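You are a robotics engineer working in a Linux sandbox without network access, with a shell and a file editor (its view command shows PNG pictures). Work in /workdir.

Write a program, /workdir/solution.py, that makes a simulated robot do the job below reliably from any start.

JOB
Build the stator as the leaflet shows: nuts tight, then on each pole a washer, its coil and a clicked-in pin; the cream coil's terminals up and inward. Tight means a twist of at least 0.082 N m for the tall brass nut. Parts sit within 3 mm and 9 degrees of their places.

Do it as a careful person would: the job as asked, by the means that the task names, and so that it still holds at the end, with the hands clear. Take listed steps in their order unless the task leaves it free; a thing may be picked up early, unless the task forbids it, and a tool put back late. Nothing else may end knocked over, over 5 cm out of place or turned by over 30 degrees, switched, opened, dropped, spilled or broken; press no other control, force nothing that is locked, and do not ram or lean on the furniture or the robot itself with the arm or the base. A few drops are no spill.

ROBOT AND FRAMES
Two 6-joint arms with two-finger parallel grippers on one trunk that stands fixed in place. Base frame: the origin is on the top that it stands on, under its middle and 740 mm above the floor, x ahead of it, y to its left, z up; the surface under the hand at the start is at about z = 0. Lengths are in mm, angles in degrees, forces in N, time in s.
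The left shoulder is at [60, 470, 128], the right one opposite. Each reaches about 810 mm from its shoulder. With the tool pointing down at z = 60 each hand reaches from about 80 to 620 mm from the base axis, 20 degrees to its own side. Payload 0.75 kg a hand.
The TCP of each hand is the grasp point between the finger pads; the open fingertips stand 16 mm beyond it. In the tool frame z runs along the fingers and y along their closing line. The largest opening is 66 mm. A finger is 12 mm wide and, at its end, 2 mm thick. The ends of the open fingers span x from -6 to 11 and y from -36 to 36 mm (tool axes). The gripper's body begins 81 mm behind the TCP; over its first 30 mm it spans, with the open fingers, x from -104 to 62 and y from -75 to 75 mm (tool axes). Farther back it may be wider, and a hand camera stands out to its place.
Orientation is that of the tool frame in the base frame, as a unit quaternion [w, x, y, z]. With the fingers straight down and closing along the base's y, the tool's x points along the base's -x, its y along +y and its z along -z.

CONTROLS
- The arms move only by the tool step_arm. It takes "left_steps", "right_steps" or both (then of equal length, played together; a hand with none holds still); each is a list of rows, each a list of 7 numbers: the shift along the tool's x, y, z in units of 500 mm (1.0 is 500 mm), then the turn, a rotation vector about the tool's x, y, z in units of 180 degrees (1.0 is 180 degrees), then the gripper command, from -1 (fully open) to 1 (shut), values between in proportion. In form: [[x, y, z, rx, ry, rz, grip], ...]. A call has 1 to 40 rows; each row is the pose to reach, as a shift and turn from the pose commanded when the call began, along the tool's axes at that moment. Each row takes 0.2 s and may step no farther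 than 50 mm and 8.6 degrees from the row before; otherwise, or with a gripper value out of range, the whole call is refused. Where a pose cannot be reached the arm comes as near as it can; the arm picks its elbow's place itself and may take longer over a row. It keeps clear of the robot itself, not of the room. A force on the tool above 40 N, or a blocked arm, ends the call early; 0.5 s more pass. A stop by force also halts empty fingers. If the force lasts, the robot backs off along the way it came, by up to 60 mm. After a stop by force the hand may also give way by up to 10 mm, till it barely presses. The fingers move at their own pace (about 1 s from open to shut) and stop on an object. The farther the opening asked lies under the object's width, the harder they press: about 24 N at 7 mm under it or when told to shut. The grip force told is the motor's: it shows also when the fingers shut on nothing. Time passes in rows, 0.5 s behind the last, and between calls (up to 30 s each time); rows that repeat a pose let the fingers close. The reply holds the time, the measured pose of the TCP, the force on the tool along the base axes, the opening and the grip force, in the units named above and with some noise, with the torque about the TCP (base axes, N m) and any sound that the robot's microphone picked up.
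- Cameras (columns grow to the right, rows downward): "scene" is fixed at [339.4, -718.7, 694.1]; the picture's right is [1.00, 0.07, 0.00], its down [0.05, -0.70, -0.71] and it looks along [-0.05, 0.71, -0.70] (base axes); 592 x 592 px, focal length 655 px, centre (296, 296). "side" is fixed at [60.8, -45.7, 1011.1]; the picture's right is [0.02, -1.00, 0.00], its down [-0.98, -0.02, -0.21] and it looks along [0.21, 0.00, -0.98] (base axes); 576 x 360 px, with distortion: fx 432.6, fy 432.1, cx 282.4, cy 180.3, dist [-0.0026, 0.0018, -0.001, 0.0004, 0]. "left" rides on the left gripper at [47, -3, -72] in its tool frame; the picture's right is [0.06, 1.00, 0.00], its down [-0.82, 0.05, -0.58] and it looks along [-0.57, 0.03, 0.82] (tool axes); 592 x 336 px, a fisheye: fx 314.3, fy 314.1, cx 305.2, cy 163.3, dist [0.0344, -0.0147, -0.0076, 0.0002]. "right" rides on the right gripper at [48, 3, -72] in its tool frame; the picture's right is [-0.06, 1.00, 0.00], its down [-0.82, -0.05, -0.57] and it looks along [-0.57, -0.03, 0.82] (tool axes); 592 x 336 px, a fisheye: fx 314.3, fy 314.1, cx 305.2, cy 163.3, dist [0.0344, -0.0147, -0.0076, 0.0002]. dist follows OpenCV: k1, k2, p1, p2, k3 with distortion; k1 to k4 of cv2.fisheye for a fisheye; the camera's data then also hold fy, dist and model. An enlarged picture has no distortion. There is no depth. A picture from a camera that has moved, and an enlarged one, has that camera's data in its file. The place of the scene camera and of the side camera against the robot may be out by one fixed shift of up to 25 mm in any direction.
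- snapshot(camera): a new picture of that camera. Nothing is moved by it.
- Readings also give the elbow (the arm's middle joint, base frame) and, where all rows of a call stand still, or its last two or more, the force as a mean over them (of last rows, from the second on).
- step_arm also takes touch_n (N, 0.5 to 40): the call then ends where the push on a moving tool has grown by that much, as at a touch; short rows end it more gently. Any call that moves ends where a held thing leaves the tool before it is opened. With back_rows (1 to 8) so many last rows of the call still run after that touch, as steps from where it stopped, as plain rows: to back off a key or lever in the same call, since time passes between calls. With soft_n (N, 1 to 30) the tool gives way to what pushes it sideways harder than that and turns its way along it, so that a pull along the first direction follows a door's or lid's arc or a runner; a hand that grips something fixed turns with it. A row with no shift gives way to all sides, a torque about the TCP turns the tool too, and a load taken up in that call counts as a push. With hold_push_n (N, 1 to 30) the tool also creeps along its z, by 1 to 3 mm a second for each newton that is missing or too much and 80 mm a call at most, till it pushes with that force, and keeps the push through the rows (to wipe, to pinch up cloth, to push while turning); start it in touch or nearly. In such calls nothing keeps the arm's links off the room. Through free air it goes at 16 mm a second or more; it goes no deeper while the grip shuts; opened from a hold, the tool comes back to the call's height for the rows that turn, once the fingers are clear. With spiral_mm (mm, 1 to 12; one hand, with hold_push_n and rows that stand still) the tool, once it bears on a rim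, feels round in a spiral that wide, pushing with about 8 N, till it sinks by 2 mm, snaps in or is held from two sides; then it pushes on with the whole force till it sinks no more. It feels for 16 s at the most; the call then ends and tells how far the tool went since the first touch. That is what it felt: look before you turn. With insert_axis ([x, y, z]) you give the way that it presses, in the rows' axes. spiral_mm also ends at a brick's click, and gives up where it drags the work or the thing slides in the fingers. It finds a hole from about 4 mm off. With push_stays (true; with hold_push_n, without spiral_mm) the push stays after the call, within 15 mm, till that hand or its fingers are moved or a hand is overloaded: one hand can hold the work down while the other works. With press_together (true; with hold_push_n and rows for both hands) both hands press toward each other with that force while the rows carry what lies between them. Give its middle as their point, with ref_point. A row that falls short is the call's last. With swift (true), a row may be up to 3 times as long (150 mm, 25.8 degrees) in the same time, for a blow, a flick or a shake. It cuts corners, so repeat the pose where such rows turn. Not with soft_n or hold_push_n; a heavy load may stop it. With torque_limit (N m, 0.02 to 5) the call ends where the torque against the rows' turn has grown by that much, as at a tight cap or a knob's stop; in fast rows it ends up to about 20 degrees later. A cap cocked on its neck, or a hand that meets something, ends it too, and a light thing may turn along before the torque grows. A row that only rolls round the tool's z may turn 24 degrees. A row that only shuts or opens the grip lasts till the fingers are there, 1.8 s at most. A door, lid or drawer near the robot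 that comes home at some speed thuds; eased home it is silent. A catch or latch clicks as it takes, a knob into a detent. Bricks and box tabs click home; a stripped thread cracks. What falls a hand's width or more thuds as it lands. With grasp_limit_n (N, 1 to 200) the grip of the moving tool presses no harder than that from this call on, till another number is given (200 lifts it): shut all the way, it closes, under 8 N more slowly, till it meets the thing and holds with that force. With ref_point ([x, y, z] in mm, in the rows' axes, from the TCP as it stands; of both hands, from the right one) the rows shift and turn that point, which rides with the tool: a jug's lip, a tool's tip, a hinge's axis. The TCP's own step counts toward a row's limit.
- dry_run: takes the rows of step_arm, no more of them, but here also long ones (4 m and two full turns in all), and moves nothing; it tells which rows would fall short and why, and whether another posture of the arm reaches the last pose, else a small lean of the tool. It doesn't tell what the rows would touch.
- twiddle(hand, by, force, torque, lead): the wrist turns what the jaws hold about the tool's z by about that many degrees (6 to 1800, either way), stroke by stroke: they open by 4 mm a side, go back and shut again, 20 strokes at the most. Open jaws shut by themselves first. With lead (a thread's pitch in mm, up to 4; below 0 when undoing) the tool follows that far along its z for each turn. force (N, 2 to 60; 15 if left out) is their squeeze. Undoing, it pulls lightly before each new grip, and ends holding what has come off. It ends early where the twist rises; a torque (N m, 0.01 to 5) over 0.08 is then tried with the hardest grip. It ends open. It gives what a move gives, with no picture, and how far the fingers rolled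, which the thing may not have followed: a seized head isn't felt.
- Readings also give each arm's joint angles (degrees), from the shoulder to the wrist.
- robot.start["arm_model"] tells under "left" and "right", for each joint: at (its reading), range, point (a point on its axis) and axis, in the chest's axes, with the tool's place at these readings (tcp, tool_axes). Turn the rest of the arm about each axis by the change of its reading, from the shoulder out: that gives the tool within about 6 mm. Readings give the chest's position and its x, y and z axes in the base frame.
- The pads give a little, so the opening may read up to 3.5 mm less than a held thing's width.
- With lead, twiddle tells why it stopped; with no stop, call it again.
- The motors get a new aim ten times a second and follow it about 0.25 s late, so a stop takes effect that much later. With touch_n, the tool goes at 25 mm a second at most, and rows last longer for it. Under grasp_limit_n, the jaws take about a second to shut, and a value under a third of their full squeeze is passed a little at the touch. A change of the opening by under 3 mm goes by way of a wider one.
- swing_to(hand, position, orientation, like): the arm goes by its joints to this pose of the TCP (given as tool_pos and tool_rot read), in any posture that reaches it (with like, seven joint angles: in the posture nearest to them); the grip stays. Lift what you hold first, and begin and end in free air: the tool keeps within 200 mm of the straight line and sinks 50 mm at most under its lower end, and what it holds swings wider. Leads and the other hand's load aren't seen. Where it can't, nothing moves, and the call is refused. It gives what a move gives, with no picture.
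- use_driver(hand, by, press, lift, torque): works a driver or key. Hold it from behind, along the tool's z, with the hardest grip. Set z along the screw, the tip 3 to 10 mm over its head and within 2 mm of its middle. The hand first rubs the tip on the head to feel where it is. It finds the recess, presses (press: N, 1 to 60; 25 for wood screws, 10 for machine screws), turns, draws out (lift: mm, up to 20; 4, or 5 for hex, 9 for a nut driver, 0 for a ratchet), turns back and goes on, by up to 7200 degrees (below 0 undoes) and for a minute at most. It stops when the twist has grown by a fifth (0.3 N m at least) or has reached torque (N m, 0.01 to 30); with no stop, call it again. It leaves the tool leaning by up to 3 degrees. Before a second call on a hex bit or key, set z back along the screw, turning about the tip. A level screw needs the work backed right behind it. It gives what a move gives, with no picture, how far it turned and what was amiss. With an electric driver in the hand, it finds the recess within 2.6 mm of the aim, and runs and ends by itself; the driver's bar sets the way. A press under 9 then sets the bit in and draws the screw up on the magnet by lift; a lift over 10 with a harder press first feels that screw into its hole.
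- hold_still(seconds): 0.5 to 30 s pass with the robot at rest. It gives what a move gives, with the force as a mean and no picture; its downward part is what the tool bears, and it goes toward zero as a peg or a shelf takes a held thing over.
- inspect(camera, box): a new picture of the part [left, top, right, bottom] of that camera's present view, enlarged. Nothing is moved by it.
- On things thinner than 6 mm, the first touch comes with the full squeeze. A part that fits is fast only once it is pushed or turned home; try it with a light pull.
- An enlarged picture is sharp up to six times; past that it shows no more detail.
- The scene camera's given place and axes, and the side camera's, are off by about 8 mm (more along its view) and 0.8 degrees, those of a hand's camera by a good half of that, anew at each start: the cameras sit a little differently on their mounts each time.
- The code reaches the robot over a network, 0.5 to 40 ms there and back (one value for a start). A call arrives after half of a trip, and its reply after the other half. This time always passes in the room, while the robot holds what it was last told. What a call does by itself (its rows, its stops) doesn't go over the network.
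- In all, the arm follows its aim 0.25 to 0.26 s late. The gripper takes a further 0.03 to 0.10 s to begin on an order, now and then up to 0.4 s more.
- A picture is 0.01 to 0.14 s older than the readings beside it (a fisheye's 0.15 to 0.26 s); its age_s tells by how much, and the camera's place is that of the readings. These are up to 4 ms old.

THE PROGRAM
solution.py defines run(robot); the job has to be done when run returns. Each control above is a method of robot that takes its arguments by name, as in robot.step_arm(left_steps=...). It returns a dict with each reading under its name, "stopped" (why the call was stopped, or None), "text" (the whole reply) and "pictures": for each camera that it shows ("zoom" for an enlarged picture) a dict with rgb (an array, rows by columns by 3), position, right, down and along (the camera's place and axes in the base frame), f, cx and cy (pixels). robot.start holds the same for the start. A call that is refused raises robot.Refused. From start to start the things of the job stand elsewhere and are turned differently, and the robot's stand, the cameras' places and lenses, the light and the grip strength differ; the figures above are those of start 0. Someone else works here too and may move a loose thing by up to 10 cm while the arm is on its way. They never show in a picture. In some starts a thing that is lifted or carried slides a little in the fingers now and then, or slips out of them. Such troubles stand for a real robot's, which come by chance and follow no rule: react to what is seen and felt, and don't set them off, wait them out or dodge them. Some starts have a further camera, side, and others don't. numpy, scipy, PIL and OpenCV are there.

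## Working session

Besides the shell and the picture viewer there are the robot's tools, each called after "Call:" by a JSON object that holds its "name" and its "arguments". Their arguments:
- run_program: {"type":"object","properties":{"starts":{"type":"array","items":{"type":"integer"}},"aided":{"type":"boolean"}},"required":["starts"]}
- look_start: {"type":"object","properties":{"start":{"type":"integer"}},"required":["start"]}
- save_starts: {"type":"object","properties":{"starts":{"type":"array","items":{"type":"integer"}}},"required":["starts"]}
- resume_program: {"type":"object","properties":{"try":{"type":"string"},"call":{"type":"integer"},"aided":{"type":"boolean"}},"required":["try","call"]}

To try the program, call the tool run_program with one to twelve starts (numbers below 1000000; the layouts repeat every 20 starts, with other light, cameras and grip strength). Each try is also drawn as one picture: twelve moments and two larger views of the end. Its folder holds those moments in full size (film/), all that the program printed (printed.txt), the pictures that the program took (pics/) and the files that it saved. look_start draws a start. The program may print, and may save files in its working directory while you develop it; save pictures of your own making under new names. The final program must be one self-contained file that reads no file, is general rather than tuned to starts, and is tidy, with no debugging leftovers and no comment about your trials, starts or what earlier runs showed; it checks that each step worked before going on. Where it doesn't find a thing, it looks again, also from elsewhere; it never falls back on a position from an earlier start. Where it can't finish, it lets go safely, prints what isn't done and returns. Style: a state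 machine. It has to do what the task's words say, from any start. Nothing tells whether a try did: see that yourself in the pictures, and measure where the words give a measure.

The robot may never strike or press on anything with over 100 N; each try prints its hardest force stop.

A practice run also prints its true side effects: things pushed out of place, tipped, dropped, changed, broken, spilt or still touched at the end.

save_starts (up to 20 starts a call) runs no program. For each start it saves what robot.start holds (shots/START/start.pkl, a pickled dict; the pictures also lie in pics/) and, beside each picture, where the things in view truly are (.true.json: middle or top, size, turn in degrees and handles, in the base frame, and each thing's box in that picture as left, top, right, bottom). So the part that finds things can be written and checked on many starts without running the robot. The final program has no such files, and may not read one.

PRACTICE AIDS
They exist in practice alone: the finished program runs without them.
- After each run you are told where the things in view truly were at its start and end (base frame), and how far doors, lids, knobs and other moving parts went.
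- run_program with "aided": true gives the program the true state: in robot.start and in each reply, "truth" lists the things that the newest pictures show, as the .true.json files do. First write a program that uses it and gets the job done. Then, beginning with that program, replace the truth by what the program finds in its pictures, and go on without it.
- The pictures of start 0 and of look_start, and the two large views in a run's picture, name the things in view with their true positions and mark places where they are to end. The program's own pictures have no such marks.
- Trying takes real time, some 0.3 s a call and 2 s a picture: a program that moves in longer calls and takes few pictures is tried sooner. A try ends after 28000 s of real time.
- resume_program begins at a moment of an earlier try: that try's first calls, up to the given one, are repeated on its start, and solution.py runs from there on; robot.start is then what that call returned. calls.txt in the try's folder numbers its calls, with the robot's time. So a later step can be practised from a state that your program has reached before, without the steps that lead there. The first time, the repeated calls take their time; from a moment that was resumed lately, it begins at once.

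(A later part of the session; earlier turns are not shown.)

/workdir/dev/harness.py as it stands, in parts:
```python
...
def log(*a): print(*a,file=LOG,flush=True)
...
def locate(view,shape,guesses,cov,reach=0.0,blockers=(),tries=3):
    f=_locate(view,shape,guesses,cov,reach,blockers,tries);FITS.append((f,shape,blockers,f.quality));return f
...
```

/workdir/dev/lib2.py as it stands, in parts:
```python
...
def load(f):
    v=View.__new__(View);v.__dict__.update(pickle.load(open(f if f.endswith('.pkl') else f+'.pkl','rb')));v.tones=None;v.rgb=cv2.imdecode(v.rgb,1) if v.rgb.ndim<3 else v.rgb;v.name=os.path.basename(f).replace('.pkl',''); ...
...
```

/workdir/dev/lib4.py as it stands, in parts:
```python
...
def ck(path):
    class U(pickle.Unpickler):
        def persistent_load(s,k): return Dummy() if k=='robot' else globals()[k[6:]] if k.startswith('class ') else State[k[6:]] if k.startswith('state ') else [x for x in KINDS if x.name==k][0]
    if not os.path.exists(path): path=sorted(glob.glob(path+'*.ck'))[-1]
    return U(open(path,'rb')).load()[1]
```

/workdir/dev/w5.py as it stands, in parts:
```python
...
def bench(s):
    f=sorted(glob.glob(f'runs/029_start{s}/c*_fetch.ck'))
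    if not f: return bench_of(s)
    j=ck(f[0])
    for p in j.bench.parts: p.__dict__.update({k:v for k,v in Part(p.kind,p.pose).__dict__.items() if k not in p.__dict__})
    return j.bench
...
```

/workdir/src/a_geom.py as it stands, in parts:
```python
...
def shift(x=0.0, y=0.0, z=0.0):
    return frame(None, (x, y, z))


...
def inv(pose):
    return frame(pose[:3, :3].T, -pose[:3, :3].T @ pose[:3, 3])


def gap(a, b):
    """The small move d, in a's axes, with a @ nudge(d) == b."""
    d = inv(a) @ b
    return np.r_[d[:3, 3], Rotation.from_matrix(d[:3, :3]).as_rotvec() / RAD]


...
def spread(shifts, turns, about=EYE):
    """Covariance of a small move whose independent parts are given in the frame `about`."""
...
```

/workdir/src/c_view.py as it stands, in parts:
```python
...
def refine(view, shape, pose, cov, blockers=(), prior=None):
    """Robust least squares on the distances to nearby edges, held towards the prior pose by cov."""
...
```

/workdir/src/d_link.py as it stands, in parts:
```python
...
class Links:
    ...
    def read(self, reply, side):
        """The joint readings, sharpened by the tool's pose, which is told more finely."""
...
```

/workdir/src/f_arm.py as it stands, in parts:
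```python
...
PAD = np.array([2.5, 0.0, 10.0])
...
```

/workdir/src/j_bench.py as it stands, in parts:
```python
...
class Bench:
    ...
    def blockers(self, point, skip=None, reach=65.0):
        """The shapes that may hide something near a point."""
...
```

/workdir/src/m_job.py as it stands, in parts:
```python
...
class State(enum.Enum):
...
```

```bash
cd /workdir; cat src/f_arm.py src/c_view.py
```

```text
# ---------------------------------------------------------------------------------------------
# One arm: moves that allow for its soft, sticky joints, and pictures from its hand.
# ---------------------------------------------------------------------------------------------

STIFFNESS = np.array([2.6, 4.6, 4.2, 1.55, 2.2, 0.15])  # N m for a degree
DROOP = np.array([0, 0.18, 0.09, 0.5, 0.55, 0])  # degrees for a N m of the arm's own weight
FRICTION = np.array([0.15, 1.1, 0.45, 0.2, 0.22, 0.22])  # degrees that an order leads a moving joint
RIPPLE = np.array([0.09, 0.15, 0.25, 0.17, 0.2, 0.17])  # degrees by which that lead varies
HEAVY = np.array([0, 1, 1, 0, 0, 0])  # joints that creep on under a lead
STRENGTH = 11.4  # N m that the shoulder can be trusted to lift
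JOINT_SETS = np.array(list(itertools.product((0, 1), repeat=6)), float)
ROW_UNITS = np.repeat([500.0, 180.0], 3)
FINGER_X, FINGER_Z, OPEN = 3.0, 15.0, 66.0
PAD = np.array([2.5, 0.0, 10.0])


class Stuck(Exception):
    """A step cannot go on as planned."""


def finger_corners(width, back=-60.0):
    """Corners of both fingers in the tool's frame, from their tips back to z = back."""
    tip = np.array([[-2, 0, FINGER_Z], [8, 0, FINGER_Z], [8, 1.6, FINGER_Z], [-2, 1.6, FINGER_Z]])
    slope = np.array([[-0.37, 0.1, -1], [0.2, 0.1, -1], [0.2, 0.44, -1], [-0.37, 0.44, -1]])
    corners = np.vstack([tip, tip + slope * (FINGER_Z - back)]) + [0, width / 2, 0]
    return corners, corners * [1, -1, 1]


class Arm:
    def __init__(self, robot, side):
        self.robot, self.side, self.links = robot, side, Links(robot.start, side)
        self.clicks, self.tried = 0, []
        self.note(robot.start)
        self.lens = View(robot.start["pictures"][side])
        self.told_mount = inv(self.links.tool(self.q)) @ self.lens.pose
        self.offset, self.mount = np.zeros(6), self.told_mount
        self.order, self.in_step, self.opening = self.q.copy(), False, OPEN
        self.weight, self.balance, self.leads = 0.0, PAD, np.array([-FRICTION, FRICTION])

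    def note(self, reply):
        self.q = self.links.read(reply, self.side)
        self.width = reply[self.side + "_grip_width"]
        self.force, self.moment = np.array(reply[self.side + "_force"]), np.array(reply[self.side + "_moment"])
        self.stopped = reply["stopped"] or ("out of reach" if "out of reach" in reply["text"] else None)
        self.clicks += any(sound in reply["text"].partition("heard:")[2][:60] for sound in ("snap", "click"))

    def confirm(self):
        if self.stopped:
            raise Stuck(f"the {self.side} arm was stopped: {self.stopped}")

    def twist(self, readings=3):
        """The torque against a turn about the tool's z, as the mean of some readings at rest."""
        total = 0.0
        for _ in range(readings):
            self.note(self.robot.hold_still(seconds=0.5))
            total -= self.moment @ self.links.tool(self.q)[:3, 2]
        return total / readings

    def pose(self, q=None):
        return self.links.tool((self.q if q is None else q) + self.offset)

    def solve(self, pose):
        q, spare = self.links.solve(pose)
        return q - self.offset, spare

    def own_torques(self, q):
        """What the arm's own weight asks of each joint, in N m; the shoulder's is negative."""
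        axes, places, pose = self.links.chain(q)
        masses = [(places[..., 1:3, :].mean(-2), 0.8, 2), (places[..., 2:4, :].mean(-2), 0.75, 3),
                  (pose[..., :3, :] @ (-12, 0, -125, 1), 0.95, 6)]
        return sum((axes * np.cross(at[..., None, :] - places, UP)).sum(-1) * (np.arange(6) < n) * kg * 9.81e-3
                   for at, kg, n in masses)

    def rest_order(self, q, force=(0, 0, 0)):
        """The order that holds the joints at q in the middle of their friction, pushing with a force."""
        axes, places, pose = self.links.chain(q)
        loads = [(PAD, force), (self.balance, UP * self.weight)]
        torques = sum(axes * np.cross(carry(pose, at) - places, load) for at, load in loads).sum(1) * 1e-3
        return q + self.own_torques(q) * DROOP + torques / STIFFNESS

    def lead(self, way):
        """By how much the orders must lead joints that move this way (-1 to 1; 0 stays)."""
        return self.leads.mean(0) + way * np.diff(self.leads, axis=0)[0] / 2

    def learn_leads(self, way, took):
        for row, sign in zip(self.leads, (-1, 1)):
            row += 0.35 * (took - row) * (way == sign)
            row[:] = np.clip(row, sign * FRICTION - 2.5 * RIPPLE, sign * FRICTION + 2.5 * RIPPLE)

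    def play(self, orders, **options):
        """Sends joint orders, one a row, with more rows put in where a step would be too long."""
        fine = [self.order]
        for order in orders:
            step = gap(self.links.tool(fine[-1]), self.links.tool(order))
            count = int(max(norm(step[:3]) / 46, norm(step[3:]) / 8)) + 1
            if np.array_equal(order[:5], fine[-1][:5]):
                count = int(abs(order[5] - fine[-1][5]) / 23.5) + 1
            fine += list(np.linspace(fine[-1], order, count + 1)[1:])
        poses = self.links.tool(np.array(fine))
        first = 0
        while first < len(fine) - 1:
            rows = []
            for pose in poses[first + 1:first + 41]:
                rows.append(np.r_[gap(poses[first], pose) / ROW_UNITS, 1 - self.opening / (OPEN / 2)].tolist())
                if np.abs(rows[-1][:6]).max() > 0.9 or norm(rows[-1][3:6]) > 0.9:
                    break
            first += len(rows)
            self.note(self.robot.step_arm(**{self.side + "_steps": rows}, **options))
            self.order = fine[first]
            if self.stopped:
                self.lose_step()
                return False
        return True

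    def lose_step(self):
        """After a move that the robot ended or made by itself, its standing order is only a guess."""
        self.order, self.in_step = self.rest_order(self.q), False

    def regain_step(self):
        """In free air: gives the robot an absolute order, on which later rows can build."""
        order = self.rest_order(self.q)
        pose = self.links.tool(order)
        self.note(self.robot.swing_to(
            hand=self.side, position=pose[:3, 3].tolist(), like=np.insert(order, 2, 0).tolist(),
            orientation=np.roll(Rotation.from_matrix(pose[:3, :3]).as_quat(), 1).tolist()))
        self.order, self.in_step = order, True

    def follow(self, path, rest=True, force=(0, 0, 0), **options):
        """Leads the joints along a path of readings, a row for each, and lets them come to rest."""
        path = np.array(path)
        ways = np.tanh(np.diff(path, axis=0, prepend=[self.q]) / 0.03)
        orders = [self.rest_order(q, force) + self.lead(way) for q, way in zip(path, ways)]
        orders += [orders[-1]] * 2
        if rest:
            orders.append(self.rest_order(path[-1]) + self.lead(0.3 * ways[-1]))
        return self.play(orders, **options)

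    def line(self, goal, pace=20.0, **options):
        """A straight move of the tool, by `pace` mm a row."""
        start = self.pose()
        step = gap(start, goal)
        count = int(max(norm(step[:3]) / pace, norm(step[3:]) / min(6, pace / 2))) + 1
        poses = np.array([start @ nudge(step * k / count) for k in range(1, count + 1)])
        return self.follow(self.solve(poses)[0], **options)

    def miss(self, goal, point, slack, axes):
        """How far a point of the tool is off its goal, in units of slack, and its slope by the joints."""
        pose = self.pose()
        slope = self.links.jacobian(self.q + self.offset)
        slope[:3] += np.cross(slope[3:].T, pose[:3, :3] @ point).T * RAD
        miss = np.r_[carry(goal, point) - carry(pose, point), pose[:3, :3] @ gap(pose, goal)[3:]]
        weigh = np.kron(np.eye(2), axes.T) / np.array(slack)[:, None]
        return weigh @ miss, weigh @ slope

    def surest_step(self, miss, slope, caution=1.0):
        """The joint step that closes a miss with as little as may be of the joints' stick and slip."""
        slopes = slope * JOINT_SETS[1:, None]
        normal = slopes.transpose(0, 2, 1) @ slopes + 0.02 * np.eye(6)
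        steps = np.linalg.solve(normal, (miss @ slopes)[..., None])[..., 0]
        cost = norm(steps @ slope.T - miss) ** 2 + caution * JOINT_SETS[1:] @ (RIPPLE ** 2 * (slope ** 2).sum(0) + 0.05)
        return steps[cost.argmin()]

    def inch(self, goal, point, slack, axes=np.eye(3), force=None, caution=1.0, rows=1):
        """A short move towards a goal by few joints: in free air, or pushing on with a force."""
        step = self.surest_step(*self.miss(goal, point, slack, axes), caution)
        way, push = np.sign(step), np.zeros(3) if force is None else force
        orders = [self.rest_order(self.q + step * k / rows, push) + self.lead(way) for k in range(1, rows + 1)]
        orders += orders[-1:]
        if force is not None:
            return self.play(orders)
        if self.play(orders + [orders[-1], orders[-1] - 0.7 * way * FRICTION * HEAVY]):
            self.learn_leads(way, orders[-1] - self.rest_order(self.q))
        return not self.stopped

    def relax(self):
        """Takes the strain off the joints, so that they stay where they are."""
        self.play([self.rest_order(self.q) + self.lead(0)])

    def settle(self, goal, point=PAD, slack=(0.6, 0.6, 0.6, 1, 1, 1), axes=np.eye(3), rounds=12):
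        """Inches on until the point lies within slack of its goal; the slack grows a little with each try."""
        for k in range(rounds):
            if np.abs(self.miss(goal, point, slack, axes)[0]).max() < 1 + 0.05 * k:
                return True
            if not self.inch(goal, point, slack, axes, caution=0.15):
                break
        return False

    def roll(self, angle, pace=23.0, **options):
        """Turns the tool about its own z by the last joint alone."""
        rolls = np.linspace(0, angle, int(abs(angle) / pace) + 2)[1:] * self.links.sign
        return self.play(self.order + rolls[:, None] * np.eye(6)[5], **options)

    def feel(self, way):
        """Lets a held part that bears on a rim feel for its hole, pressing along a direction of the room."""
        axis = self.links.tool(self.order)[:3, :3].T @ way
        self.play([self.order] * 3, hold_push_n=5, spiral_mm=3, insert_axis=axis.tolist())
        self.lose_step()

    def fingers(self, opening, **options):
        self.opening = float(np.clip(opening, 0, OPEN))
        self.play([self.order] * 2, **options)

    def look(self, points, margin=0.0):
        """A picture from the hand, enlarged on these points of the room and so many mm round them."""
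        pose = self.pose() @ self.mount
        points = carry(inv(pose), points)
        pixels = self.lens.project(np.vstack([points + [x, y, 0] for x, y in lattice(*[(-margin, margin)] * 2)]))
        side = int(np.clip(np.ptp(pixels, axis=0).max(), 56, self.lens.size.min()))
        corner = np.clip((pixels.min(0) + pixels.max(0) - side) / 2, 0, self.lens.size - side).astype(int)
        view = View(self.robot.inspect(camera=self.side, box=np.r_[corner, corner + side].tolist())["pictures"]["zoom"])
        view.pose, view.q = pose, self.q
        self.mask_fingers(view)
        return view

    def mask_fingers(self, view, margin=0.6):
        mask = np.zeros(view.rgb.shape[:2], np.uint8)
        for corners in finger_corners(self.width):
            rim = np.linspace(corners[:4], corners[4:], 25)
            rim = carry(inv(self.mount), np.linspace(rim, np.roll(rim, 1, 1), 4).reshape(-1, 3))
            pixels = np.clip(view.project(rim[rim[:, 2] > 8]), -20000, 20000)
            cv2.fillConvexPoly(mask, cv2.convexHull(np.round(pixels).astype(np.int32)), 1)
        view.free = cv2.distanceTransform(1 - mask, cv2.DIST_L2, 3) > 1.5 + margin * view.f[0] / 90


# ---------------------------------------------------------------------------------------------
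# Pictures, and fitting a shape's edges to one.
# ---------------------------------------------------------------------------------------------

BINS = 16


class View:
    """One picture with its lens. Points and poses are given in the camera's own frame."""

    def __init__(self, picture):
        self.rgb = np.ascontiguousarray(picture["rgb"])
        self.size = np.array(self.rgb.shape[1::-1])
        self.f = np.array([picture["f"], picture.get("fy", picture["f"])])
        self.centre = np.array([picture["cx"], picture["cy"]]) - 0.5
        self.fisheye = np.array(picture["dist"], float) if picture.get("model") == "fisheye" else None
        axes = np.array([picture["right"], picture["down"], picture["along"]]).T
        self.pose = frame(Rotation.from_matrix(axes).as_matrix(), picture["position"])
        self.free = np.ones(self.rgb.shape[:2], bool)
        self.slopes, self.maps, self.tones = {}, {}, None

    def around(self, pixel, half):
        """The part of the picture within so many pixels of one."""
        part = copy.copy(self)
        (left, top), (right, bottom) = (np.clip(np.round(pixel + side * half), 0, self.size).astype(int) for side in (-1, 1))
        part.rgb, part.free = self.rgb[top:bottom, left:right], self.free[top:bottom, left:right]
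        part.size, part.centre = np.array(part.rgb.shape[1::-1]), self.centre - (left, top)
        part.slopes, part.maps, part.tones = {}, {}, None
        return part

    def pixels(self, points):
        """Where points of the room lie in the picture."""
        return self.project(carry(inv(self.pose), points))

    def project(self, points):
        points = np.asarray(points, float)
        flat = points[..., :2] / np.maximum(points[..., 2:], 1e-3)
        if self.fisheye is not None:
            radius = np.maximum(norm(flat), 1e-9)
            angle = np.arctan(radius)
            flat = flat * (angle * np.polyval(np.r_[self.fisheye[::-1], 1], angle ** 2) / radius)[..., None]
        return self.centre + self.f * flat

    def rays(self, pixels):
        flat = (np.asarray(pixels, float) - self.centre) / self.f
        if self.fisheye is not None:
            angle = radius = np.maximum(norm(flat), 1e-9)
            for _ in range(5):
                angle = radius / np.polyval(np.r_[self.fisheye[::-1], 1], angle ** 2)
            flat = flat * (np.tan(np.minimum(angle, 1.5)) / radius)[..., None]
        return unit(np.concatenate([flat, np.ones(flat.shape[:-1] + (1,))], -1))

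    def shows(self, pixels, border=3):
        inside = ((pixels >= border) & (pixels <= self.size - 1 - border)).all(-1)
        cells = np.clip(np.round(pixels), 0, self.size - 1).astype(int)
        return inside & self.free[cells[..., 1], cells[..., 0]]

    def slope(self, level):
        """Slopes of brightness and of two hues, in a picture halved `level` times."""
        if level not in self.slopes:
            r, g, b = np.sqrt(self.rgb.astype(np.float32) + 8).transpose(2, 0, 1)
            image = cv2.merge([(r + g + b) / 3, r - g, (r + g) / 2 - b])
            for _ in range(level):
                image = cv2.pyrDown(image)
            image = cv2.GaussianBlur(image, (0, 0), 0.6 if level else 1.0)
            self.slopes[level] = [cv2.Sobel(image, cv2.CV_32F, 1 - k, k, scale=0.125) for k in (0, 1)]
        return self.slopes[level]

    def edge_maps(self, level):
        """For each direction: how much each pixel looks like an edge that gets lighter that way,
        and after those, how much like an edge across that direction of any kind."""
        if level not in self.maps:
            gx, gy = self.slope(level)
            xx, xy, yy = (gx * gx).sum(2), (gx * gy).sum(2), (gy * gy).sum(2)
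            power = xx + yy
            around = cv2.GaussianBlur(power, (0, 0), 2.5)
            strength = power / (power + around + 0.08 ** 2)
            angle = 0.5 * np.arctan2(2 * xy, xx - yy)
            maps = np.full((BINS + BINS // 2, *np.add(angle.shape, 2)), 0.1, np.float32)
            inner = maps[:, 1:-1, 1:-1]
            for k in range(BINS // 2):
                way = np.float32(2 * np.pi * k / BINS)
                plain = strength * np.cos(angle - way) ** 12
                lighter = gx[..., 0] * np.cos(way) + gy[..., 0] * np.sin(way) > 0
                for row, weight in ((k, 1.3 * lighter), (k + BINS // 2, 1.3 * ~lighter), (k + BINS, 1)):
                    inner[row] = cv2.GaussianBlur(np.float32(plain * weight), (0, 0), 0.8)
            inner[:, ~self.free[::2 ** level, ::2 ** level]] = 0.1
            self.maps[level] = maps
        return self.maps[level]


class Outline:
    """The samples of a shape that a view shows at a pose, with their places in the picture."""

    def __init__(self, view, shape, pose, blockers=(), most=700):
        rows = shape.seen_from(inv(pose)[:3, 3])
        points = carry(pose, rows[:, :3])
        keep = (points[:, 2] > 20) & view.shows(view.project(points))
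        self.share = keep.sum() / max(len(keep), 1)
        rows, points = rows[keep], points[keep]
        for other, place in blockers:
            keep = ~other.hides(inv(place)[:3, 3], carry(inv(place), points))
            rows, points = rows[keep], points[keep]
        length = norm(np.cross(rows[:, 3:6] @ pose[:3, :3].T, unit(points)))
        rows = rows[length > 0.25]
        if len(rows) > most:
            rows = rows[np.linspace(0, len(rows) - 1, most).astype(int)]
        self.view, self.rows, self.tone = view, rows, rows[:, 13]
        self.move(pose)

    def move(self, pose):
        """Pixels, normals (towards the lighter side, if known) and their change with a small move."""
        view, rows, rot = self.view, self.rows, pose[:3, :3]
        points = carry(pose, rows[:, :3])
        self.pixels = view.project(points)
        lens = np.stack([view.project(points + 0.01 * e) - self.pixels for e in np.eye(3)], -1) @ rot / 0.01
        along = unit(np.einsum("nij,nj->ni", lens, rows[:, 3:6]))
        self.normals = np.c_[-along[:, 1], along[:, 0]] * np.where(self.tone < 0, -1, 1)[:, None]
        self.change = np.concatenate([lens, np.cross(rows[:, None, :3], lens) * RAD], -1)

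    def score(self, level, offsets):
        """Mean edge evidence for each set of pixel offsets (sets x samples x 2)."""
        maps = self.view.edge_maps(level)
        bins = np.round(np.arctan2(self.normals[:, 1], self.normals[:, 0]) * BINS / (2 * np.pi)).astype(int)
        bins = np.where(self.tone != 0, bins % BINS, BINS + bins % (BINS // 2))
        cells = ((self.pixels.astype(np.float32) + offsets) * np.float32(0.5 ** level) + np.float32(1.5))
        cells = cells.astype(np.int32)
        _, rows, columns = maps.shape
        index = (bins * rows + np.clip(cells[..., 1], 0, rows - 1)) * columns + np.clip(cells[..., 0], 0, columns - 1)
        return maps.ravel()[index].mean(-1)

    def nearest_edges(self, reach):
        """Distance along each normal to the likeliest edge nearby, and how clear that edge is."""
        steps = np.arange(-reach - 1, reach + 1.1, 0.5)
        along = np.c_[self.normals[:, 1], -self.normals[:, 0]]
        gx, gy = self.view.slope(0)
        sx = sy = 0
        for side in (-1.5, 0, 1.5):
            at = ((self.pixels + side * along)[:, None] + steps[:, None] * self.normals[:, None]).astype(np.float32)
            sx = sx + cv2.remap(gx, at, None, cv2.INTER_LINEAR) / 3
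            sy = sy + cv2.remap(gy, at, None, cv2.INTER_LINEAR) / 3
        nx, ny = self.normals.T[:, :, None, None]
        across, skew = sx * nx + sy * ny, norm(sx * ny - sy * nx)
        height = norm(across)
        middle = height[:, 1:-1]
        clear = np.maximum(middle - 1.5 * skew[:, 1:-1], 0)
        clear *= (middle >= height[:, :-2]) & (middle > height[:, 2:])
        clear *= (self.tone == 0)[:, None] | (across[:, 1:-1, 0] > 0)
        clear = clear ** 2 / (clear ** 2 + 0.07 ** 2 + (0.3 * height.max(1, keepdims=True)) ** 2)
        best = (clear / (1 + (2 * steps[1:-1] / reach) ** 2)).argmax(1)
        rows = np.arange(len(best))
        a, b, c = (height[rows, best + k] for k in range(3))
        peak = np.clip(0.25 * (a - c) / np.minimum(a - 2 * b + c, -1e-9), -0.25, 0.25)
        return steps[best + 1] + peak, clear[rows, best]


class Fit:
    """A shape's pose; how many of its edge samples, and what share of them, lie in the picture;
    and quality: the share of those at which an edge was found."""

    def __init__(self, pose, quality=0.0, count=0, share=0.0, info=None):
        self.pose, self.quality, self.count, self.share = pose, quality, count, share
        self.info = np.zeros((6, 6)) if info is None else info


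def search(view, shape, pose, cov, blockers=(), tries=500):
    """Random search, from coarse to fine, for the pose within cov that lies best on edges."""
    rng = np.random.default_rng(0)
    root = np.linalg.cholesky(cov + 1e-8 * np.eye(6))
    mean, width = np.zeros(6), np.eye(6)
    line = Outline(view, shape, pose, blockers, most=220)
    if len(line.rows) < 12:
        return pose
    extent = norm(np.ptp(line.pixels, axis=0))
    for _ in range(14):
        line.move(pose @ nudge(root @ mean))
        steps = rng.standard_normal((tries, 6)) @ width.T
        steps[0] = 0
        offsets = (steps @ (line.change @ root).reshape(-1, 6).T).astype(np.float32).reshape(tries, -1, 2)
        wander = np.sqrt((offsets[:40] ** 2).mean())
        level = int(np.clip(np.log2(min(wander / 2, extent / 35)), 0, 3))
        score = line.score(level, offsets) - 0.002 * ((mean + steps) ** 2).sum(1)
        best = steps[np.argsort(-score)[:tries // 25]]
        weight = np.linspace(2, 0, len(best)) ** 2
        centre = weight @ best / weight.sum()
        mean = mean + centre
        width = np.linalg.cholesky(0.75 * np.cov((best - centre).T) + 0.2 * width @ width.T + 1e-9 * np.eye(6))
        if wander < 1.0:
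            break
    return pose @ nudge(root @ mean)


def refine(view, shape, pose, cov, blockers=(), prior=None):
    """Robust least squares on the distances to nearby edges, held towards the prior pose by cov."""
    prior = pose if prior is None else prior
    stiff = np.linalg.inv(cov + 1e-8 * np.eye(6))
    for k, reach in enumerate((5, 4, 3, 2, 2, 2)):
        if k in (0, 3):
            line = Outline(view, shape, pose, blockers)
        if len(line.rows) < 12:
            return Fit(pose)
        line.move(pose)
        miss, clear = line.nearest_edges(reach)
        slope = np.einsum("ni,nij->nj", line.normals, line.change)
        step = np.zeros(6)
        for _ in range(3):
            weight = clear / (1 + ((miss - slope @ step) / (0.4 * reach)) ** 2) ** 2
            info = slope.T * weight @ slope * 0.5
            step = np.linalg.solve(info + stiff, 0.5 * slope.T @ (weight * miss) + stiff @ gap(pose, prior))
        pose = pose @ nudge(step)
    found = np.minimum(2.5 * clear, 1) * (np.abs(miss - slope @ step) < 1.2)
    return Fit(pose, float(found.mean()), len(found), line.share, info)


def slide(view, shape, pose, reach, blockers=()):
    """The best level shift of a pose within reach (mm), by trying all; also its score."""
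    line = Outline(view, shape, pose, blockers, most=200)
    if len(line.rows) < 12:
        return pose, 0.0
    ways = view.pose[:2, :3]
    scale = view.f[0] / norm(carry(pose, line.rows[:, :3].mean(0)))
    level = int(np.clip(np.log2(min(reach * scale / 8, norm(np.ptp(line.pixels, axis=0)) / 35)), 0, 3))
    steps = np.linspace(-reach, reach, 2 * min(int(reach * scale / 2 ** level) + 1, 22) + 1)
    moves = np.stack(np.meshgrid(steps, steps), -1).reshape(-1, 2) @ ways
    change = line.change[..., :3].reshape(-1, 3).astype(np.float32)
    score = line.score(level, ((moves @ pose[:3, :3]).astype(np.float32) @ change.T).reshape(len(moves), -1, 2))
    return shift(*moves[score.argmax()]) @ pose, float(score.max()) * min(1.0, 0.3 + line.share)
```

```bash
cd /workdir; cat dev/ed.py dev/lib4.py dev/w7.py dev/w8.py dev/w9.py dev/mk.sh; cat dev/sum.py; cat src/g_room.py
```

```text
import sys
def rep(f,a,b,n=1):
    p='/workdir/src/'+f.removesuffix('.py')+'.py' if '/' not in f else '/workdir/'+f;s=open(p).read()
    assert s.count(a)>=1,('not found',f,a[:80])
    assert n!=1 or s.count(a)==1,('many',f,a[:80])
    open(p,'w').write(s.replace(a,b))
def between(f,a,b,new):
    p='/workdir/src/'+f.removesuffix('.py')+'.py' if '/' not in f else '/workdir/'+f;s=open(p).read()
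    i=s.index(a);j=s.index(b,i+len(a)) if b else len(s)
    open(p,'w').write(s[:i]+new+s[j:])
exec(open('/workdir/dev/lib3.py').read())
class Pose: pass
class Dummy:
    class Refused(Exception): pass
def ck(path):
    class U(pickle.Unpickler):
        def persistent_load(s,k): return Dummy() if k=='robot' else globals()[k[6:]] if k.startswith('class ') else State[k[6:]] if k.startswith('state ') else [x for x in KINDS if x.name==k][0]
    if not os.path.exists(path): path=sorted(glob.glob(path+'*.ck'))[-1]
    return U(open(path,'rb')).load()[1]
exec(open('/workdir/dev/lib4.py').read())
np.set_printoptions(precision=1,suppress=True,linewidth=200)
def case(d,c,v,verbose=True):
    j=ck(f'runs/{d}/c{c:04d}');view=load(f'runs/{d}/v{v:04d}.pkl');t=j.task;tool=view.pose@inv(j.arm.mount)
    pose,about=tool@t.held,inv(t.held)@shift(*PAD)
    out=[]
    for cov in (spread(.25,.4,about),spread((.5,.3,.5),(.8,1.5,.8),about),spread((1,.5,1),(1.5,4,1.5),about)):
        f=locate(view,t.part.kind.shape,[pose],cov);out.append('q%.2f %s'%(f.quality,gap(inv(t.held),inv(f.pose)@tool)[[0,2,4]]))
    print(d,v,t.part.kind.name,*out)
if __name__=='__main__':
  for d,c,v in [('032_start22',756,758),('032_start28',854,856),('032_start27',748,750),('032_start21',964,966),('032_start27',476,478),('032_start26',560,562),('032_start28',562,564),('032_start25',250,252),('032_start22',722,724),('032_start31',702,704)]:
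    f=[int(os.path.basename(x)[1:5]) for x in glob.glob(f'runs/{d}/c*.ck')];c=max(x for x in f if x<v);case(d,c,v)
exec(open('/workdir/dev/lib4.py').read())
np.set_printoptions(precision=1,suppress=True,linewidth=200)
d='032_start22';j=ck(f'runs/{d}/c0756');view=load(f'runs/{d}/v0758.pkl');t=j.task;tool=view.pose@inv(j.arm.mount);about=inv(t.held)@shift(*PAD)
print(gap(EYE,t.held),t.hold.width)
R=[]
for a,x,z in lattice(range(-30,31,10),(-8,-4,0,4,8),(-4,0,4,8)):
    g=tool@shift(*PAD)@turn(y=a)@shift(x,0,z)@shift(*-PAD)@t.held
    f=locate(view,GREEN.shape,[g],spread((2,.6,2),(3,7,3),about));R.append((f.quality,a,x,z,gap(inv(t.held),inv(f.pose)@tool),gap(t.held,inv(tool)@f.pose),(inv(tool)@f.pose)[:3,3]-t.held[:3,3]))
for r in sorted(R,key=lambda r:-r[0])[:6]: print('%.2f'%r[0],*r[1:])
exec(open('/workdir/dev/lib4.py').read())
np.set_printoptions(precision=1,suppress=True,linewidth=200)
d=sys.argv[1];c=int(sys.argv[2]);last=int(sys.argv[3]);P=np.array(eval(sys.argv[4]));j=ck(f'runs/{d}/c{c:04d}_search.ck');B=j.bench;K=j.missing[0];n=0;tiles=[]
for f in sorted(glob.glob(f'runs/{d}/v*.pkl')):
    no=int(f[-8:-4])
    if not c<no<=last: continue
    v=load(f)
    px=v.pixels(P[None])
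    if not v.shows(px,15)[0]: continue
    ray=unit(v.pose[:3,3]-P);m=B.tinted(v,K);t=time.time()
    S=[(f_,agreement(v,K,f_.pose,m)) for f_,_ in B.sightings(K,[v],26)]
    near=[('q%.2f a%.2f'%(f_.quality,a),f_.pose[:3,3]) for f_,a in S if norm(f_.pose[:2,3]-P[:2])<25]
    print(no,'slant %.0f dist %.0f'%(np.arccos(ray[2])/RAD,norm(v.pose[:3,3]-P)),len(S),near,'others',['%.2f'%(f_.quality*a) for f_,a in S if norm(f_.pose[:2,3]-P[:2])>=25 and f_.quality*a>.3],'%.1fs'%(time.time()-t))
    x,y=px[0].astype(int);im=np.pad(np.hstack([v.rgb[:,:,::-1]]),((60,60),(60,60),(0,0)));mm=np.pad(m*255,60)
    tiles.append(np.vstack([im[y:y+120,x:x+120],np.dstack([mm[y:y+120,x:x+120]]*3)]))
cv2.imwrite('/tmp/m.png',np.hstack(tiles[:14]))
cd /workdir; cat src/[a-z]_*.py dev/harness.py "$@" > solution.py
import sys,glob,re
# per grasp: kind letter, arm, then marks: s stage, m miss, f feel, ! settle failed, ? weak fit, + regrip on seat
for d in sorted(glob.glob(f'/workdir/runs/{sys.argv[1]}_start*'),key=lambda d:int(d.split('start')[1])):
    if len(sys.argv)>2 and d.split('start')[1] not in sys.argv[2:]: continue
    out=[];last=None;miss=0;L=open(d+'/log.txt').read().split('\n')
    for l in L:
        if m:=re.match(r'#(\d+) t\d+ cpu(\d+) FETCH (\w+).*? (left|right) .*seat(-?\d+) lean(\d+) try(\d+)',l):
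            key=(m[3],m[5]);miss=0;cpu=m[2]
            out.append(('+' if key==last else ' %s#%s'%(m[3][:3],m[1]))+m[4][0].upper()+('s' if 'stage' in l else ''));last=key
        elif m:=re.search(r'CARRY.*miss(\d+)',l):
            if int(m[1])>miss: out.append('m');miss=int(m[1])
        elif 'settle False' in l: out.append('!')
        elif l.startswith('   feel'): out.append('f')
        elif 'TROUBLE' in l: out.append('[T]')
        elif ' SEARCH' in l: out.append('[S%s]'%l.split()[0])
        elif (m:=re.match(r'   (load|examine|onseat|base).* q(\d\.\d+)',l)) and float(m[2])<0.6: out.append('?'+m[1][0])
        elif l.startswith('END'): out.append(' '+l+' cpu'+cpu)
        elif 'Traceback' in l: out.append(' CRASH')
        elif 'heard' in l and 'snap' not in l: out.append('[%s]'%l.split('heard:')[1][:12])
    print(d.split('start')[1],''.join(out))
# ---------------------------------------------------------------------------------------------
# What stands in the way, and moves that keep clear of it.
# ---------------------------------------------------------------------------------------------

class Block:
    """A box about a pose, with its upright edges rounded by radius."""

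    def __init__(self, pose, half, radius=0.0):
        self.pose, self.half, self.radius = pose, np.array(half, float), radius

    def moved(self, pose):
        return Block(pose @ self.pose, self.half, self.radius)

    def distance(self, points):
        out = np.abs((points - self.pose[:3, 3]) @ self.pose[:3, :3]) - self.half
        x, y, z = out[..., 0] + self.radius, out[..., 1] + self.radius, out[..., 2]
        return off_corner(off_corner(x, y) - self.radius, z)

    def corners(self, n=2):
        return carry(self.pose, lattice(*(np.linspace(-h, h, n) for h in self.half)))


def off_corner(a, b):
    """The distance from the quarter of a plane in which both a and b are negative."""
    return np.sqrt(np.maximum(a, 0) ** 2 + np.maximum(b, 0) ** 2) + np.minimum(np.maximum(a, b), 0)


def lattice(*axes):
    return np.array(list(itertools.product(*axes)), float)


def post(radius, low, high, x=0.0, y=0.0):
    return Block(shift(x, y, (low + high) / 2), (radius, radius, (high - low) / 2), radius)


TRUNK = [post(51, 0, 58), post(37, 0, 108), Block(shift(0, 0, 100) @ turn(y=-22) @ shift(z=300), (23, 23, 300), 23)]
FIXTURE_BLOCKS = [Block(shift(z=BASE_Z / 2), (60, 82, BASE_Z / 2)), post(72.3, 8, PLATE_Z), post(26, 0, BOSS_Z)]
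FIXTURE_BLOCKS += [post(12.7, 0, HUB_Z)] + [post(6, 0, 11, x, y) for x in (-48, 48) for y in (-70, 70)]
FIXTURE_BLOCKS += [post(2.5, 0, STUD_Z, STUD_RADIUS).moved(turn(z=angle)) for angle in STUDS]

# The hand behind its fingers, as balls: x, y, z in the tool's frame, and radius.
HAND_BALLS = np.vstack([lattice((-14, 14), np.linspace(-63, 63, 7), [-95], [17]),
                        lattice((-90, -68, -46), (-18, 18), (-112, -136), [19]),
                        lattice([0], [0], (-125, -160, -200), [42]),
                        [[52, 0, -80, 13], [32, 0, -88, 10]]])
FOREARM_RADIUS, AMPLE = 38.0, 30.0  # mm; more room than AMPLE is not measured


def finger_points(width):
    points = []
    for corners in finger_corners(width, -70):
        rings = corners[:4] + (corners[4:] - corners[:4]) * np.array([0, 4, 8, 13, 20, 29, 42, 58, 75])[:, None, None] / 85
        points += [rings, (rings[:, ::2] + rings[:, 1::2]) / 2]
    return np.vstack([p.reshape(-1, 3) for p in points])


OPEN_FINGERS = finger_points(OPEN)


def clearance(points, blocks, radii=0.0, most=5.0):
    """For each set of points or balls (sets x points x 3), the least distance to any block, up to `most` mm."""
    least, girth = np.full(len(points), most), np.reshape(radii, (-1, 1))
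    low, high = (points - girth).min(1), (points + girth).max(1)
    for block in blocks:
        middle, extent = block.pose[:3, 3], np.abs(block.pose[:3, :3]) @ block.half
        apart = np.maximum(middle - extent - high, low - middle - extent).max(1)
        near = np.flatnonzero(apart < least)
        if len(near):
            least[near] = np.minimum(least[near], (block.distance(points[near]) - radii).min(1))
    return least


def placed(poses, points):
    return (poses[:, :3, :3] @ points.swapaxes(-1, -2) + poses[:, :3, 3:]).swapaxes(1, 2)


def body_room(arm, q, blocks):
    """Room left round the hand's body and the forearm, for a stack of joint readings."""
    _, places, poses = arm.links.chain(q + arm.offset)
    forearm = places[:, 2, None] + (places[:, 3] - places[:, 2])[:, None] * np.linspace(0, 0.85, 6)[:, None]
    hand = placed(poses, HAND_BALLS[:, :3])
    foot = post(118, 0, 80, *arm.links.shoulder[:2])
    waist = post(85, 0, 175, *arm.links.shoulder[:2])
    return np.minimum.reduce([clearance(hand, blocks + [foot, waist], HAND_BALLS[:, 3], AMPLE),
                              clearance(forearm, blocks, FOREARM_RADIUS, AMPLE),
                              clearance(placed(poses, OPEN_FINGERS), [foot], 0, AMPLE),
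                              (hand[..., 2] - HAND_BALLS[:, 3]).min(1), forearm[..., 2].min(1) - FOREARM_RADIUS])


def free_room(arm, q, blocks, load=None):
    """Room left round the whole hand, with the points of a load, in free air."""
    points = placed(arm.pose(q), OPEN_FINGERS if load is None else np.vstack([finger_points(arm.width), load]))
    return np.minimum.reduce([clearance(points, blocks, 0, AMPLE), points[..., 2].min(1), body_room(arm, q, blocks)])


def reachable(arm, poses, spare=1.0):
    """Joint readings for a stack of poses, and which of them the arm can take."""
    q, left = arm.solve(poses)
    return q, (left > spare) & (arm.links.slack(q) > 3.5) & (q[..., 4] > 12)


def travel(arm, goal, blocks, clutter, load=None):
    """Goes by the joints to these readings, over raised stations where the direct way is too close
    to the blocks or to a layer of clutter, so many mm high, that may lie anywhere."""
    if not arm.in_step:
        arm.regain_step()
    best, best_path = -np.inf, None
    for route in detours(arm, np.array([arm.q, goal])):
        if arm.links.slack(np.array(route[1:])).min() > 0:
            path = np.vstack([arm.q] + [eased(arm, a, b, arm.weight > 0) for a, b in zip(route, route[1:])])
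            gone = np.r_[0, np.cumsum(norm(np.diff(arm.pose(path)[:, :3, 3], axis=0)))]
            rooms = [free_room(arm, path, group, load) for group in (blocks, [Block(EYE, (2000, 2000, clutter))])]
            wanted = [np.minimum(room[0] + slope * gone, room[-1] + slope * (gone[-1] - gone)).clip(max=25) - 3
                      for room, slope in zip(rooms, (0.1, 0.5))]
            spare = np.subtract(rooms, wanted).min()
            if spare > best and rooms[0].min() > min(rooms[0][0], rooms[0][-1], 6) - 3:
                best, best_path = spare, path[1:]
            if best >= 0:
                break
    if best_path is None:
        raise Stuck(f"the {arm.side} arm has no free way")
    arm.follow(best_path)
    arm.confirm()


def detours(arm, ends):
    def raised(q, height):
        pose = arm.pose(q)
        back = unit((arm.links.shoulder - pose[:3, 3]) * [1, 1, 0])
        for pull in (0, 0.3, 0.7, 1.2):
            q, ok = reachable(arm, shift(*height * (UP + pull * back)) @ pose)
            if ok:
                break
        return q if ok else None

    yield list(ends)
    for heights in ((40, 0), (0, 40), (40, 40), (90, 40), (40, 90), (90, 90), (160, 160)):
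        stations = [raised(q, height) for q, height in zip(ends, heights) if height]
        if all(q is not None for q in stations):
            yield [ends[0], *stations, ends[1]]
    folded = [np.r_[q[0], 5, 80, 0, 85, q[5]] for q in ends]
    for height in (40, 90):
        stations = [raised(q, height) for q in ends]
        yield [q for q in (ends[0], stations[0], *folded, stations[1], ends[1]) if q is not None]


def eased(arm, a, b, gentle):
    """Rows from a to b that gather and lose speed over two rows each."""
    poses = arm.links.tool(np.linspace(a, b, 13))
    steps = np.abs(np.array([gap(p, n) for p, n in zip(poses, poses[1:])]))
    count = 12 * max(norm(steps[:, :3]).max() / 42, norm(steps[:, 3:]).max() / 7.6) * (1.6 if gentle else 1)
    count = int(count + 2.5)
    speed = np.minimum(np.minimum(np.arange(count), np.arange(count)[::-1]) + 1, 3)
    return a + (b - a) * (np.cumsum(speed) / speed.sum())[:, None]


def viewpoints(arm, target, distance, blocks, aside):
    """Joint readings from which the hand camera sees a point, so many degrees aside from the tool's z;
    and for each the direction from the point to the camera."""
    sight = np.array([-np.sin(aside * RAD), 0, np.cos(aside * RAD)])
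    leans = [EYE] + [turn(z=way) @ turn(y=tilt) @ turn(z=-way) for tilt in (15, 30, 40) for way in range(0, 360, 45)]
    poses = np.array([shift(*target) @ lean @ turn(z=yaw) @ turn(y=180) @ shift(*-(arm.mount[:3, 3] + distance * sight))
                      for lean in leans for yaw in range(0, 360, 30)])
    q, ok = reachable(arm, poses, 4)
    q = q[ok]
    q = q[free_room(arm, q, blocks) > 25] if len(q) else q
    return q, unit((arm.pose(q) @ arm.mount)[:, :3, 3] - target)


def effort(arm, q):
    """About how many seconds a move to these readings takes."""
    return np.abs((q - arm.q) / [22, 22, 25, 38, 38, 38]).max(-1)
```

```bash
cd /workdir; cat dev/lib3.py; cat > dev/w10.py <<'EOF'
exec(open('/workdir/dev/lib4.py').read())
np.set_printoptions(precision=1,suppress=True,linewidth=220)
import re
def cases(run,starts=None):
    for d in sorted(glob.glob(f'runs/{run}_start*')):
        if starts and d.split('start')[1] not in starts: continue
        st=None
        for l in open(d+'/log.txt'):
            if m:=re.match(r'#(\d+) t\d+ cpu\d+ (\w+)',l): st=(int(m[1]),m[2]);first=True
            elif (m:=re.match(r'   load v(\d+) q(\S+)',l)) and first and st[1] in('CARRY','ENTER','SET_DOWN'):
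                first=False;yield d,st,int(m[1]),float(m[2])
def setup(d,st,v):
    j=ck(f'{d}/c{st[0]:04d}_{State[st[1]].value}.ck');view=load(f'{d}/v{v:04d}.pkl');t=j.task;tool=view.pose@inv(j.arm.mount)
    return j,view,t,tool
if __name__=='__main__':
  out=[]
  for d,st,v,q0 in cases('032',sys.argv[1:]):
    j,view,t,tool=setup(d,st,v);K=t.part.kind
    pose,about=tool@t.held,inv(t.held)@shift(*PAD);back=inv(view.pose)
    bl=j.bench.blockers(pose[:3,3],t.part)
    loose=spread((1,.5,1),(1.5,4,1.5),about)
    a=locate(view,K.shape,[pose],spread(.25,.4,about),0,bl)
    b=refine(view,K.shape,back@a.pose,loose,[(s,back@p) for s,p in bl],prior=back@pose);b.pose=view.pose@b.pose
    c=locate(view,K.shape,[pose],loose,0,bl)
    e=locate(view,K.shape,[pose],loose)
    g=lambda f:gap(inv(t.held),inv(f.pose)@tool)
    p=lambda f:(inv(tool)@f.pose)[:3,3]-t.held[:3,3]
    out.append((d,st,v,K.name,[(f.quality,f.count,p(f),g(f)) for f in (a,b,c,e)]))
  pickle.dump(out,open('/tmp/w10_%s.pkl'%sys.argv[1],'wb'))
EOF
sh dev/mk.sh; (time python3 dev/w10.py 20 21 22 23 24 25) & python3 dev/w10.py 26 27 28 29 31 33; wait
```

```text
exec(open('/workdir/dev/lib2.py').read())
class R: pass
def arms_of(s):
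    r=R();r.start=pickle.load(open(f'shots/{s%20}/start.pkl','rb'));return [Arm(r,x) for x in ('right','left')]
import json
def things(s):
    P=[]
    for f in glob.glob(f'shots/{s%20}/pics/*.true.json'):
        for t in json.load(open(f))['things']:
            if not any(p['name']==t['name'] and norm(np.subtract(p['centre'],t['centre']))<5 for p in P):P.append(t)
    return P
def hsv(v):
    im=cv2.GaussianBlur(v.rgb,(0,0),1).astype(np.float32);g=np.median(im[v.free],0)
    return cv2.cvtColor(im/g,cv2.COLOR_RGB2HSV)
def ortho(V,z=0,res=1.0):
    xs=np.arange(720,-40,-res);ys=np.arange(560,-600,-res);P=np.stack(np.broadcast_arrays(xs[:,None],ys[None],z),-1).astype(float)
    best=np.zeros(P.shape[:2]);im=np.zeros(P.shape,np.uint8)
    for v in V:
        c=carry(inv(v.pose),P);px=v.project(c);sc=v.shows(px)*unit(v.pose[:3,3]-P)[...,2];m=sc>best;best[m]=sc[m]
        im[m]=cv2.remap(v.rgb,px.astype(np.float32),None,cv2.INTER_LINEAR)[m]
    return im[:,:,::-1].copy()
COUNT={k:sum(len(st) for st in leaflet_steps() if st[0].kind is k) for k in KINDS}
def survey(s,run='023',verbose=True):
    V=[load(f) for f in sorted(glob.glob(f'runs/{run}_start{s}/s??.pkl'))]
    B=Bench(arms_of(s));B.fixture=V[0].F;t0=time.time();B.find_leaflet(V);B.find_racks(V)
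    o=[]
    for k in KINDS:
        f=B.discover(k,V,COUNT[k])
        o.append('%s %s'%(k.name[:3],','.join('%.0f%s'%(100*p.q,'*'*int(abs(p.pose[2,2])<.9 or k is PIN and p.pose[2,2]<0)) for p in f))+('' if len(f)==COUNT[k] else ' MISSING'))
    print(s,'%.0fs'%(time.time()-t0),' '.join(o),flush=True)
    return B,V
def plot(B,V):
    im=ortho(V,8)
    px=lambda p:np.int32(np.c_[560-p[:,1],720-p[:,0]])
    for b in B.racks+[b for p in B.parts for b in p.blocks()]: cv2.polylines(im,[cv2.convexHull(px(b.corners()))],1,(255,0,0),1)
    for p in B.parts: cv2.putText(im,p.kind.name[:3]+('' if p.pose[2,2]>.9 or p.pose[2,2]<-.9 and len(p.kind.twins)in(4,) else '*'),tuple(px(p.pose[None,:3,3])[0]+[12,0]),0,.6,(0,255,255),1)
    if B.leaflet is not None: cv2.polylines(im,[px(carry(B.leaflet,[[0,-215,0],[0,215,0]]))],0,(0,0,255),1)
    return im
real	1m42.614s
user	1m38.051s
sys	0m2.219s
```

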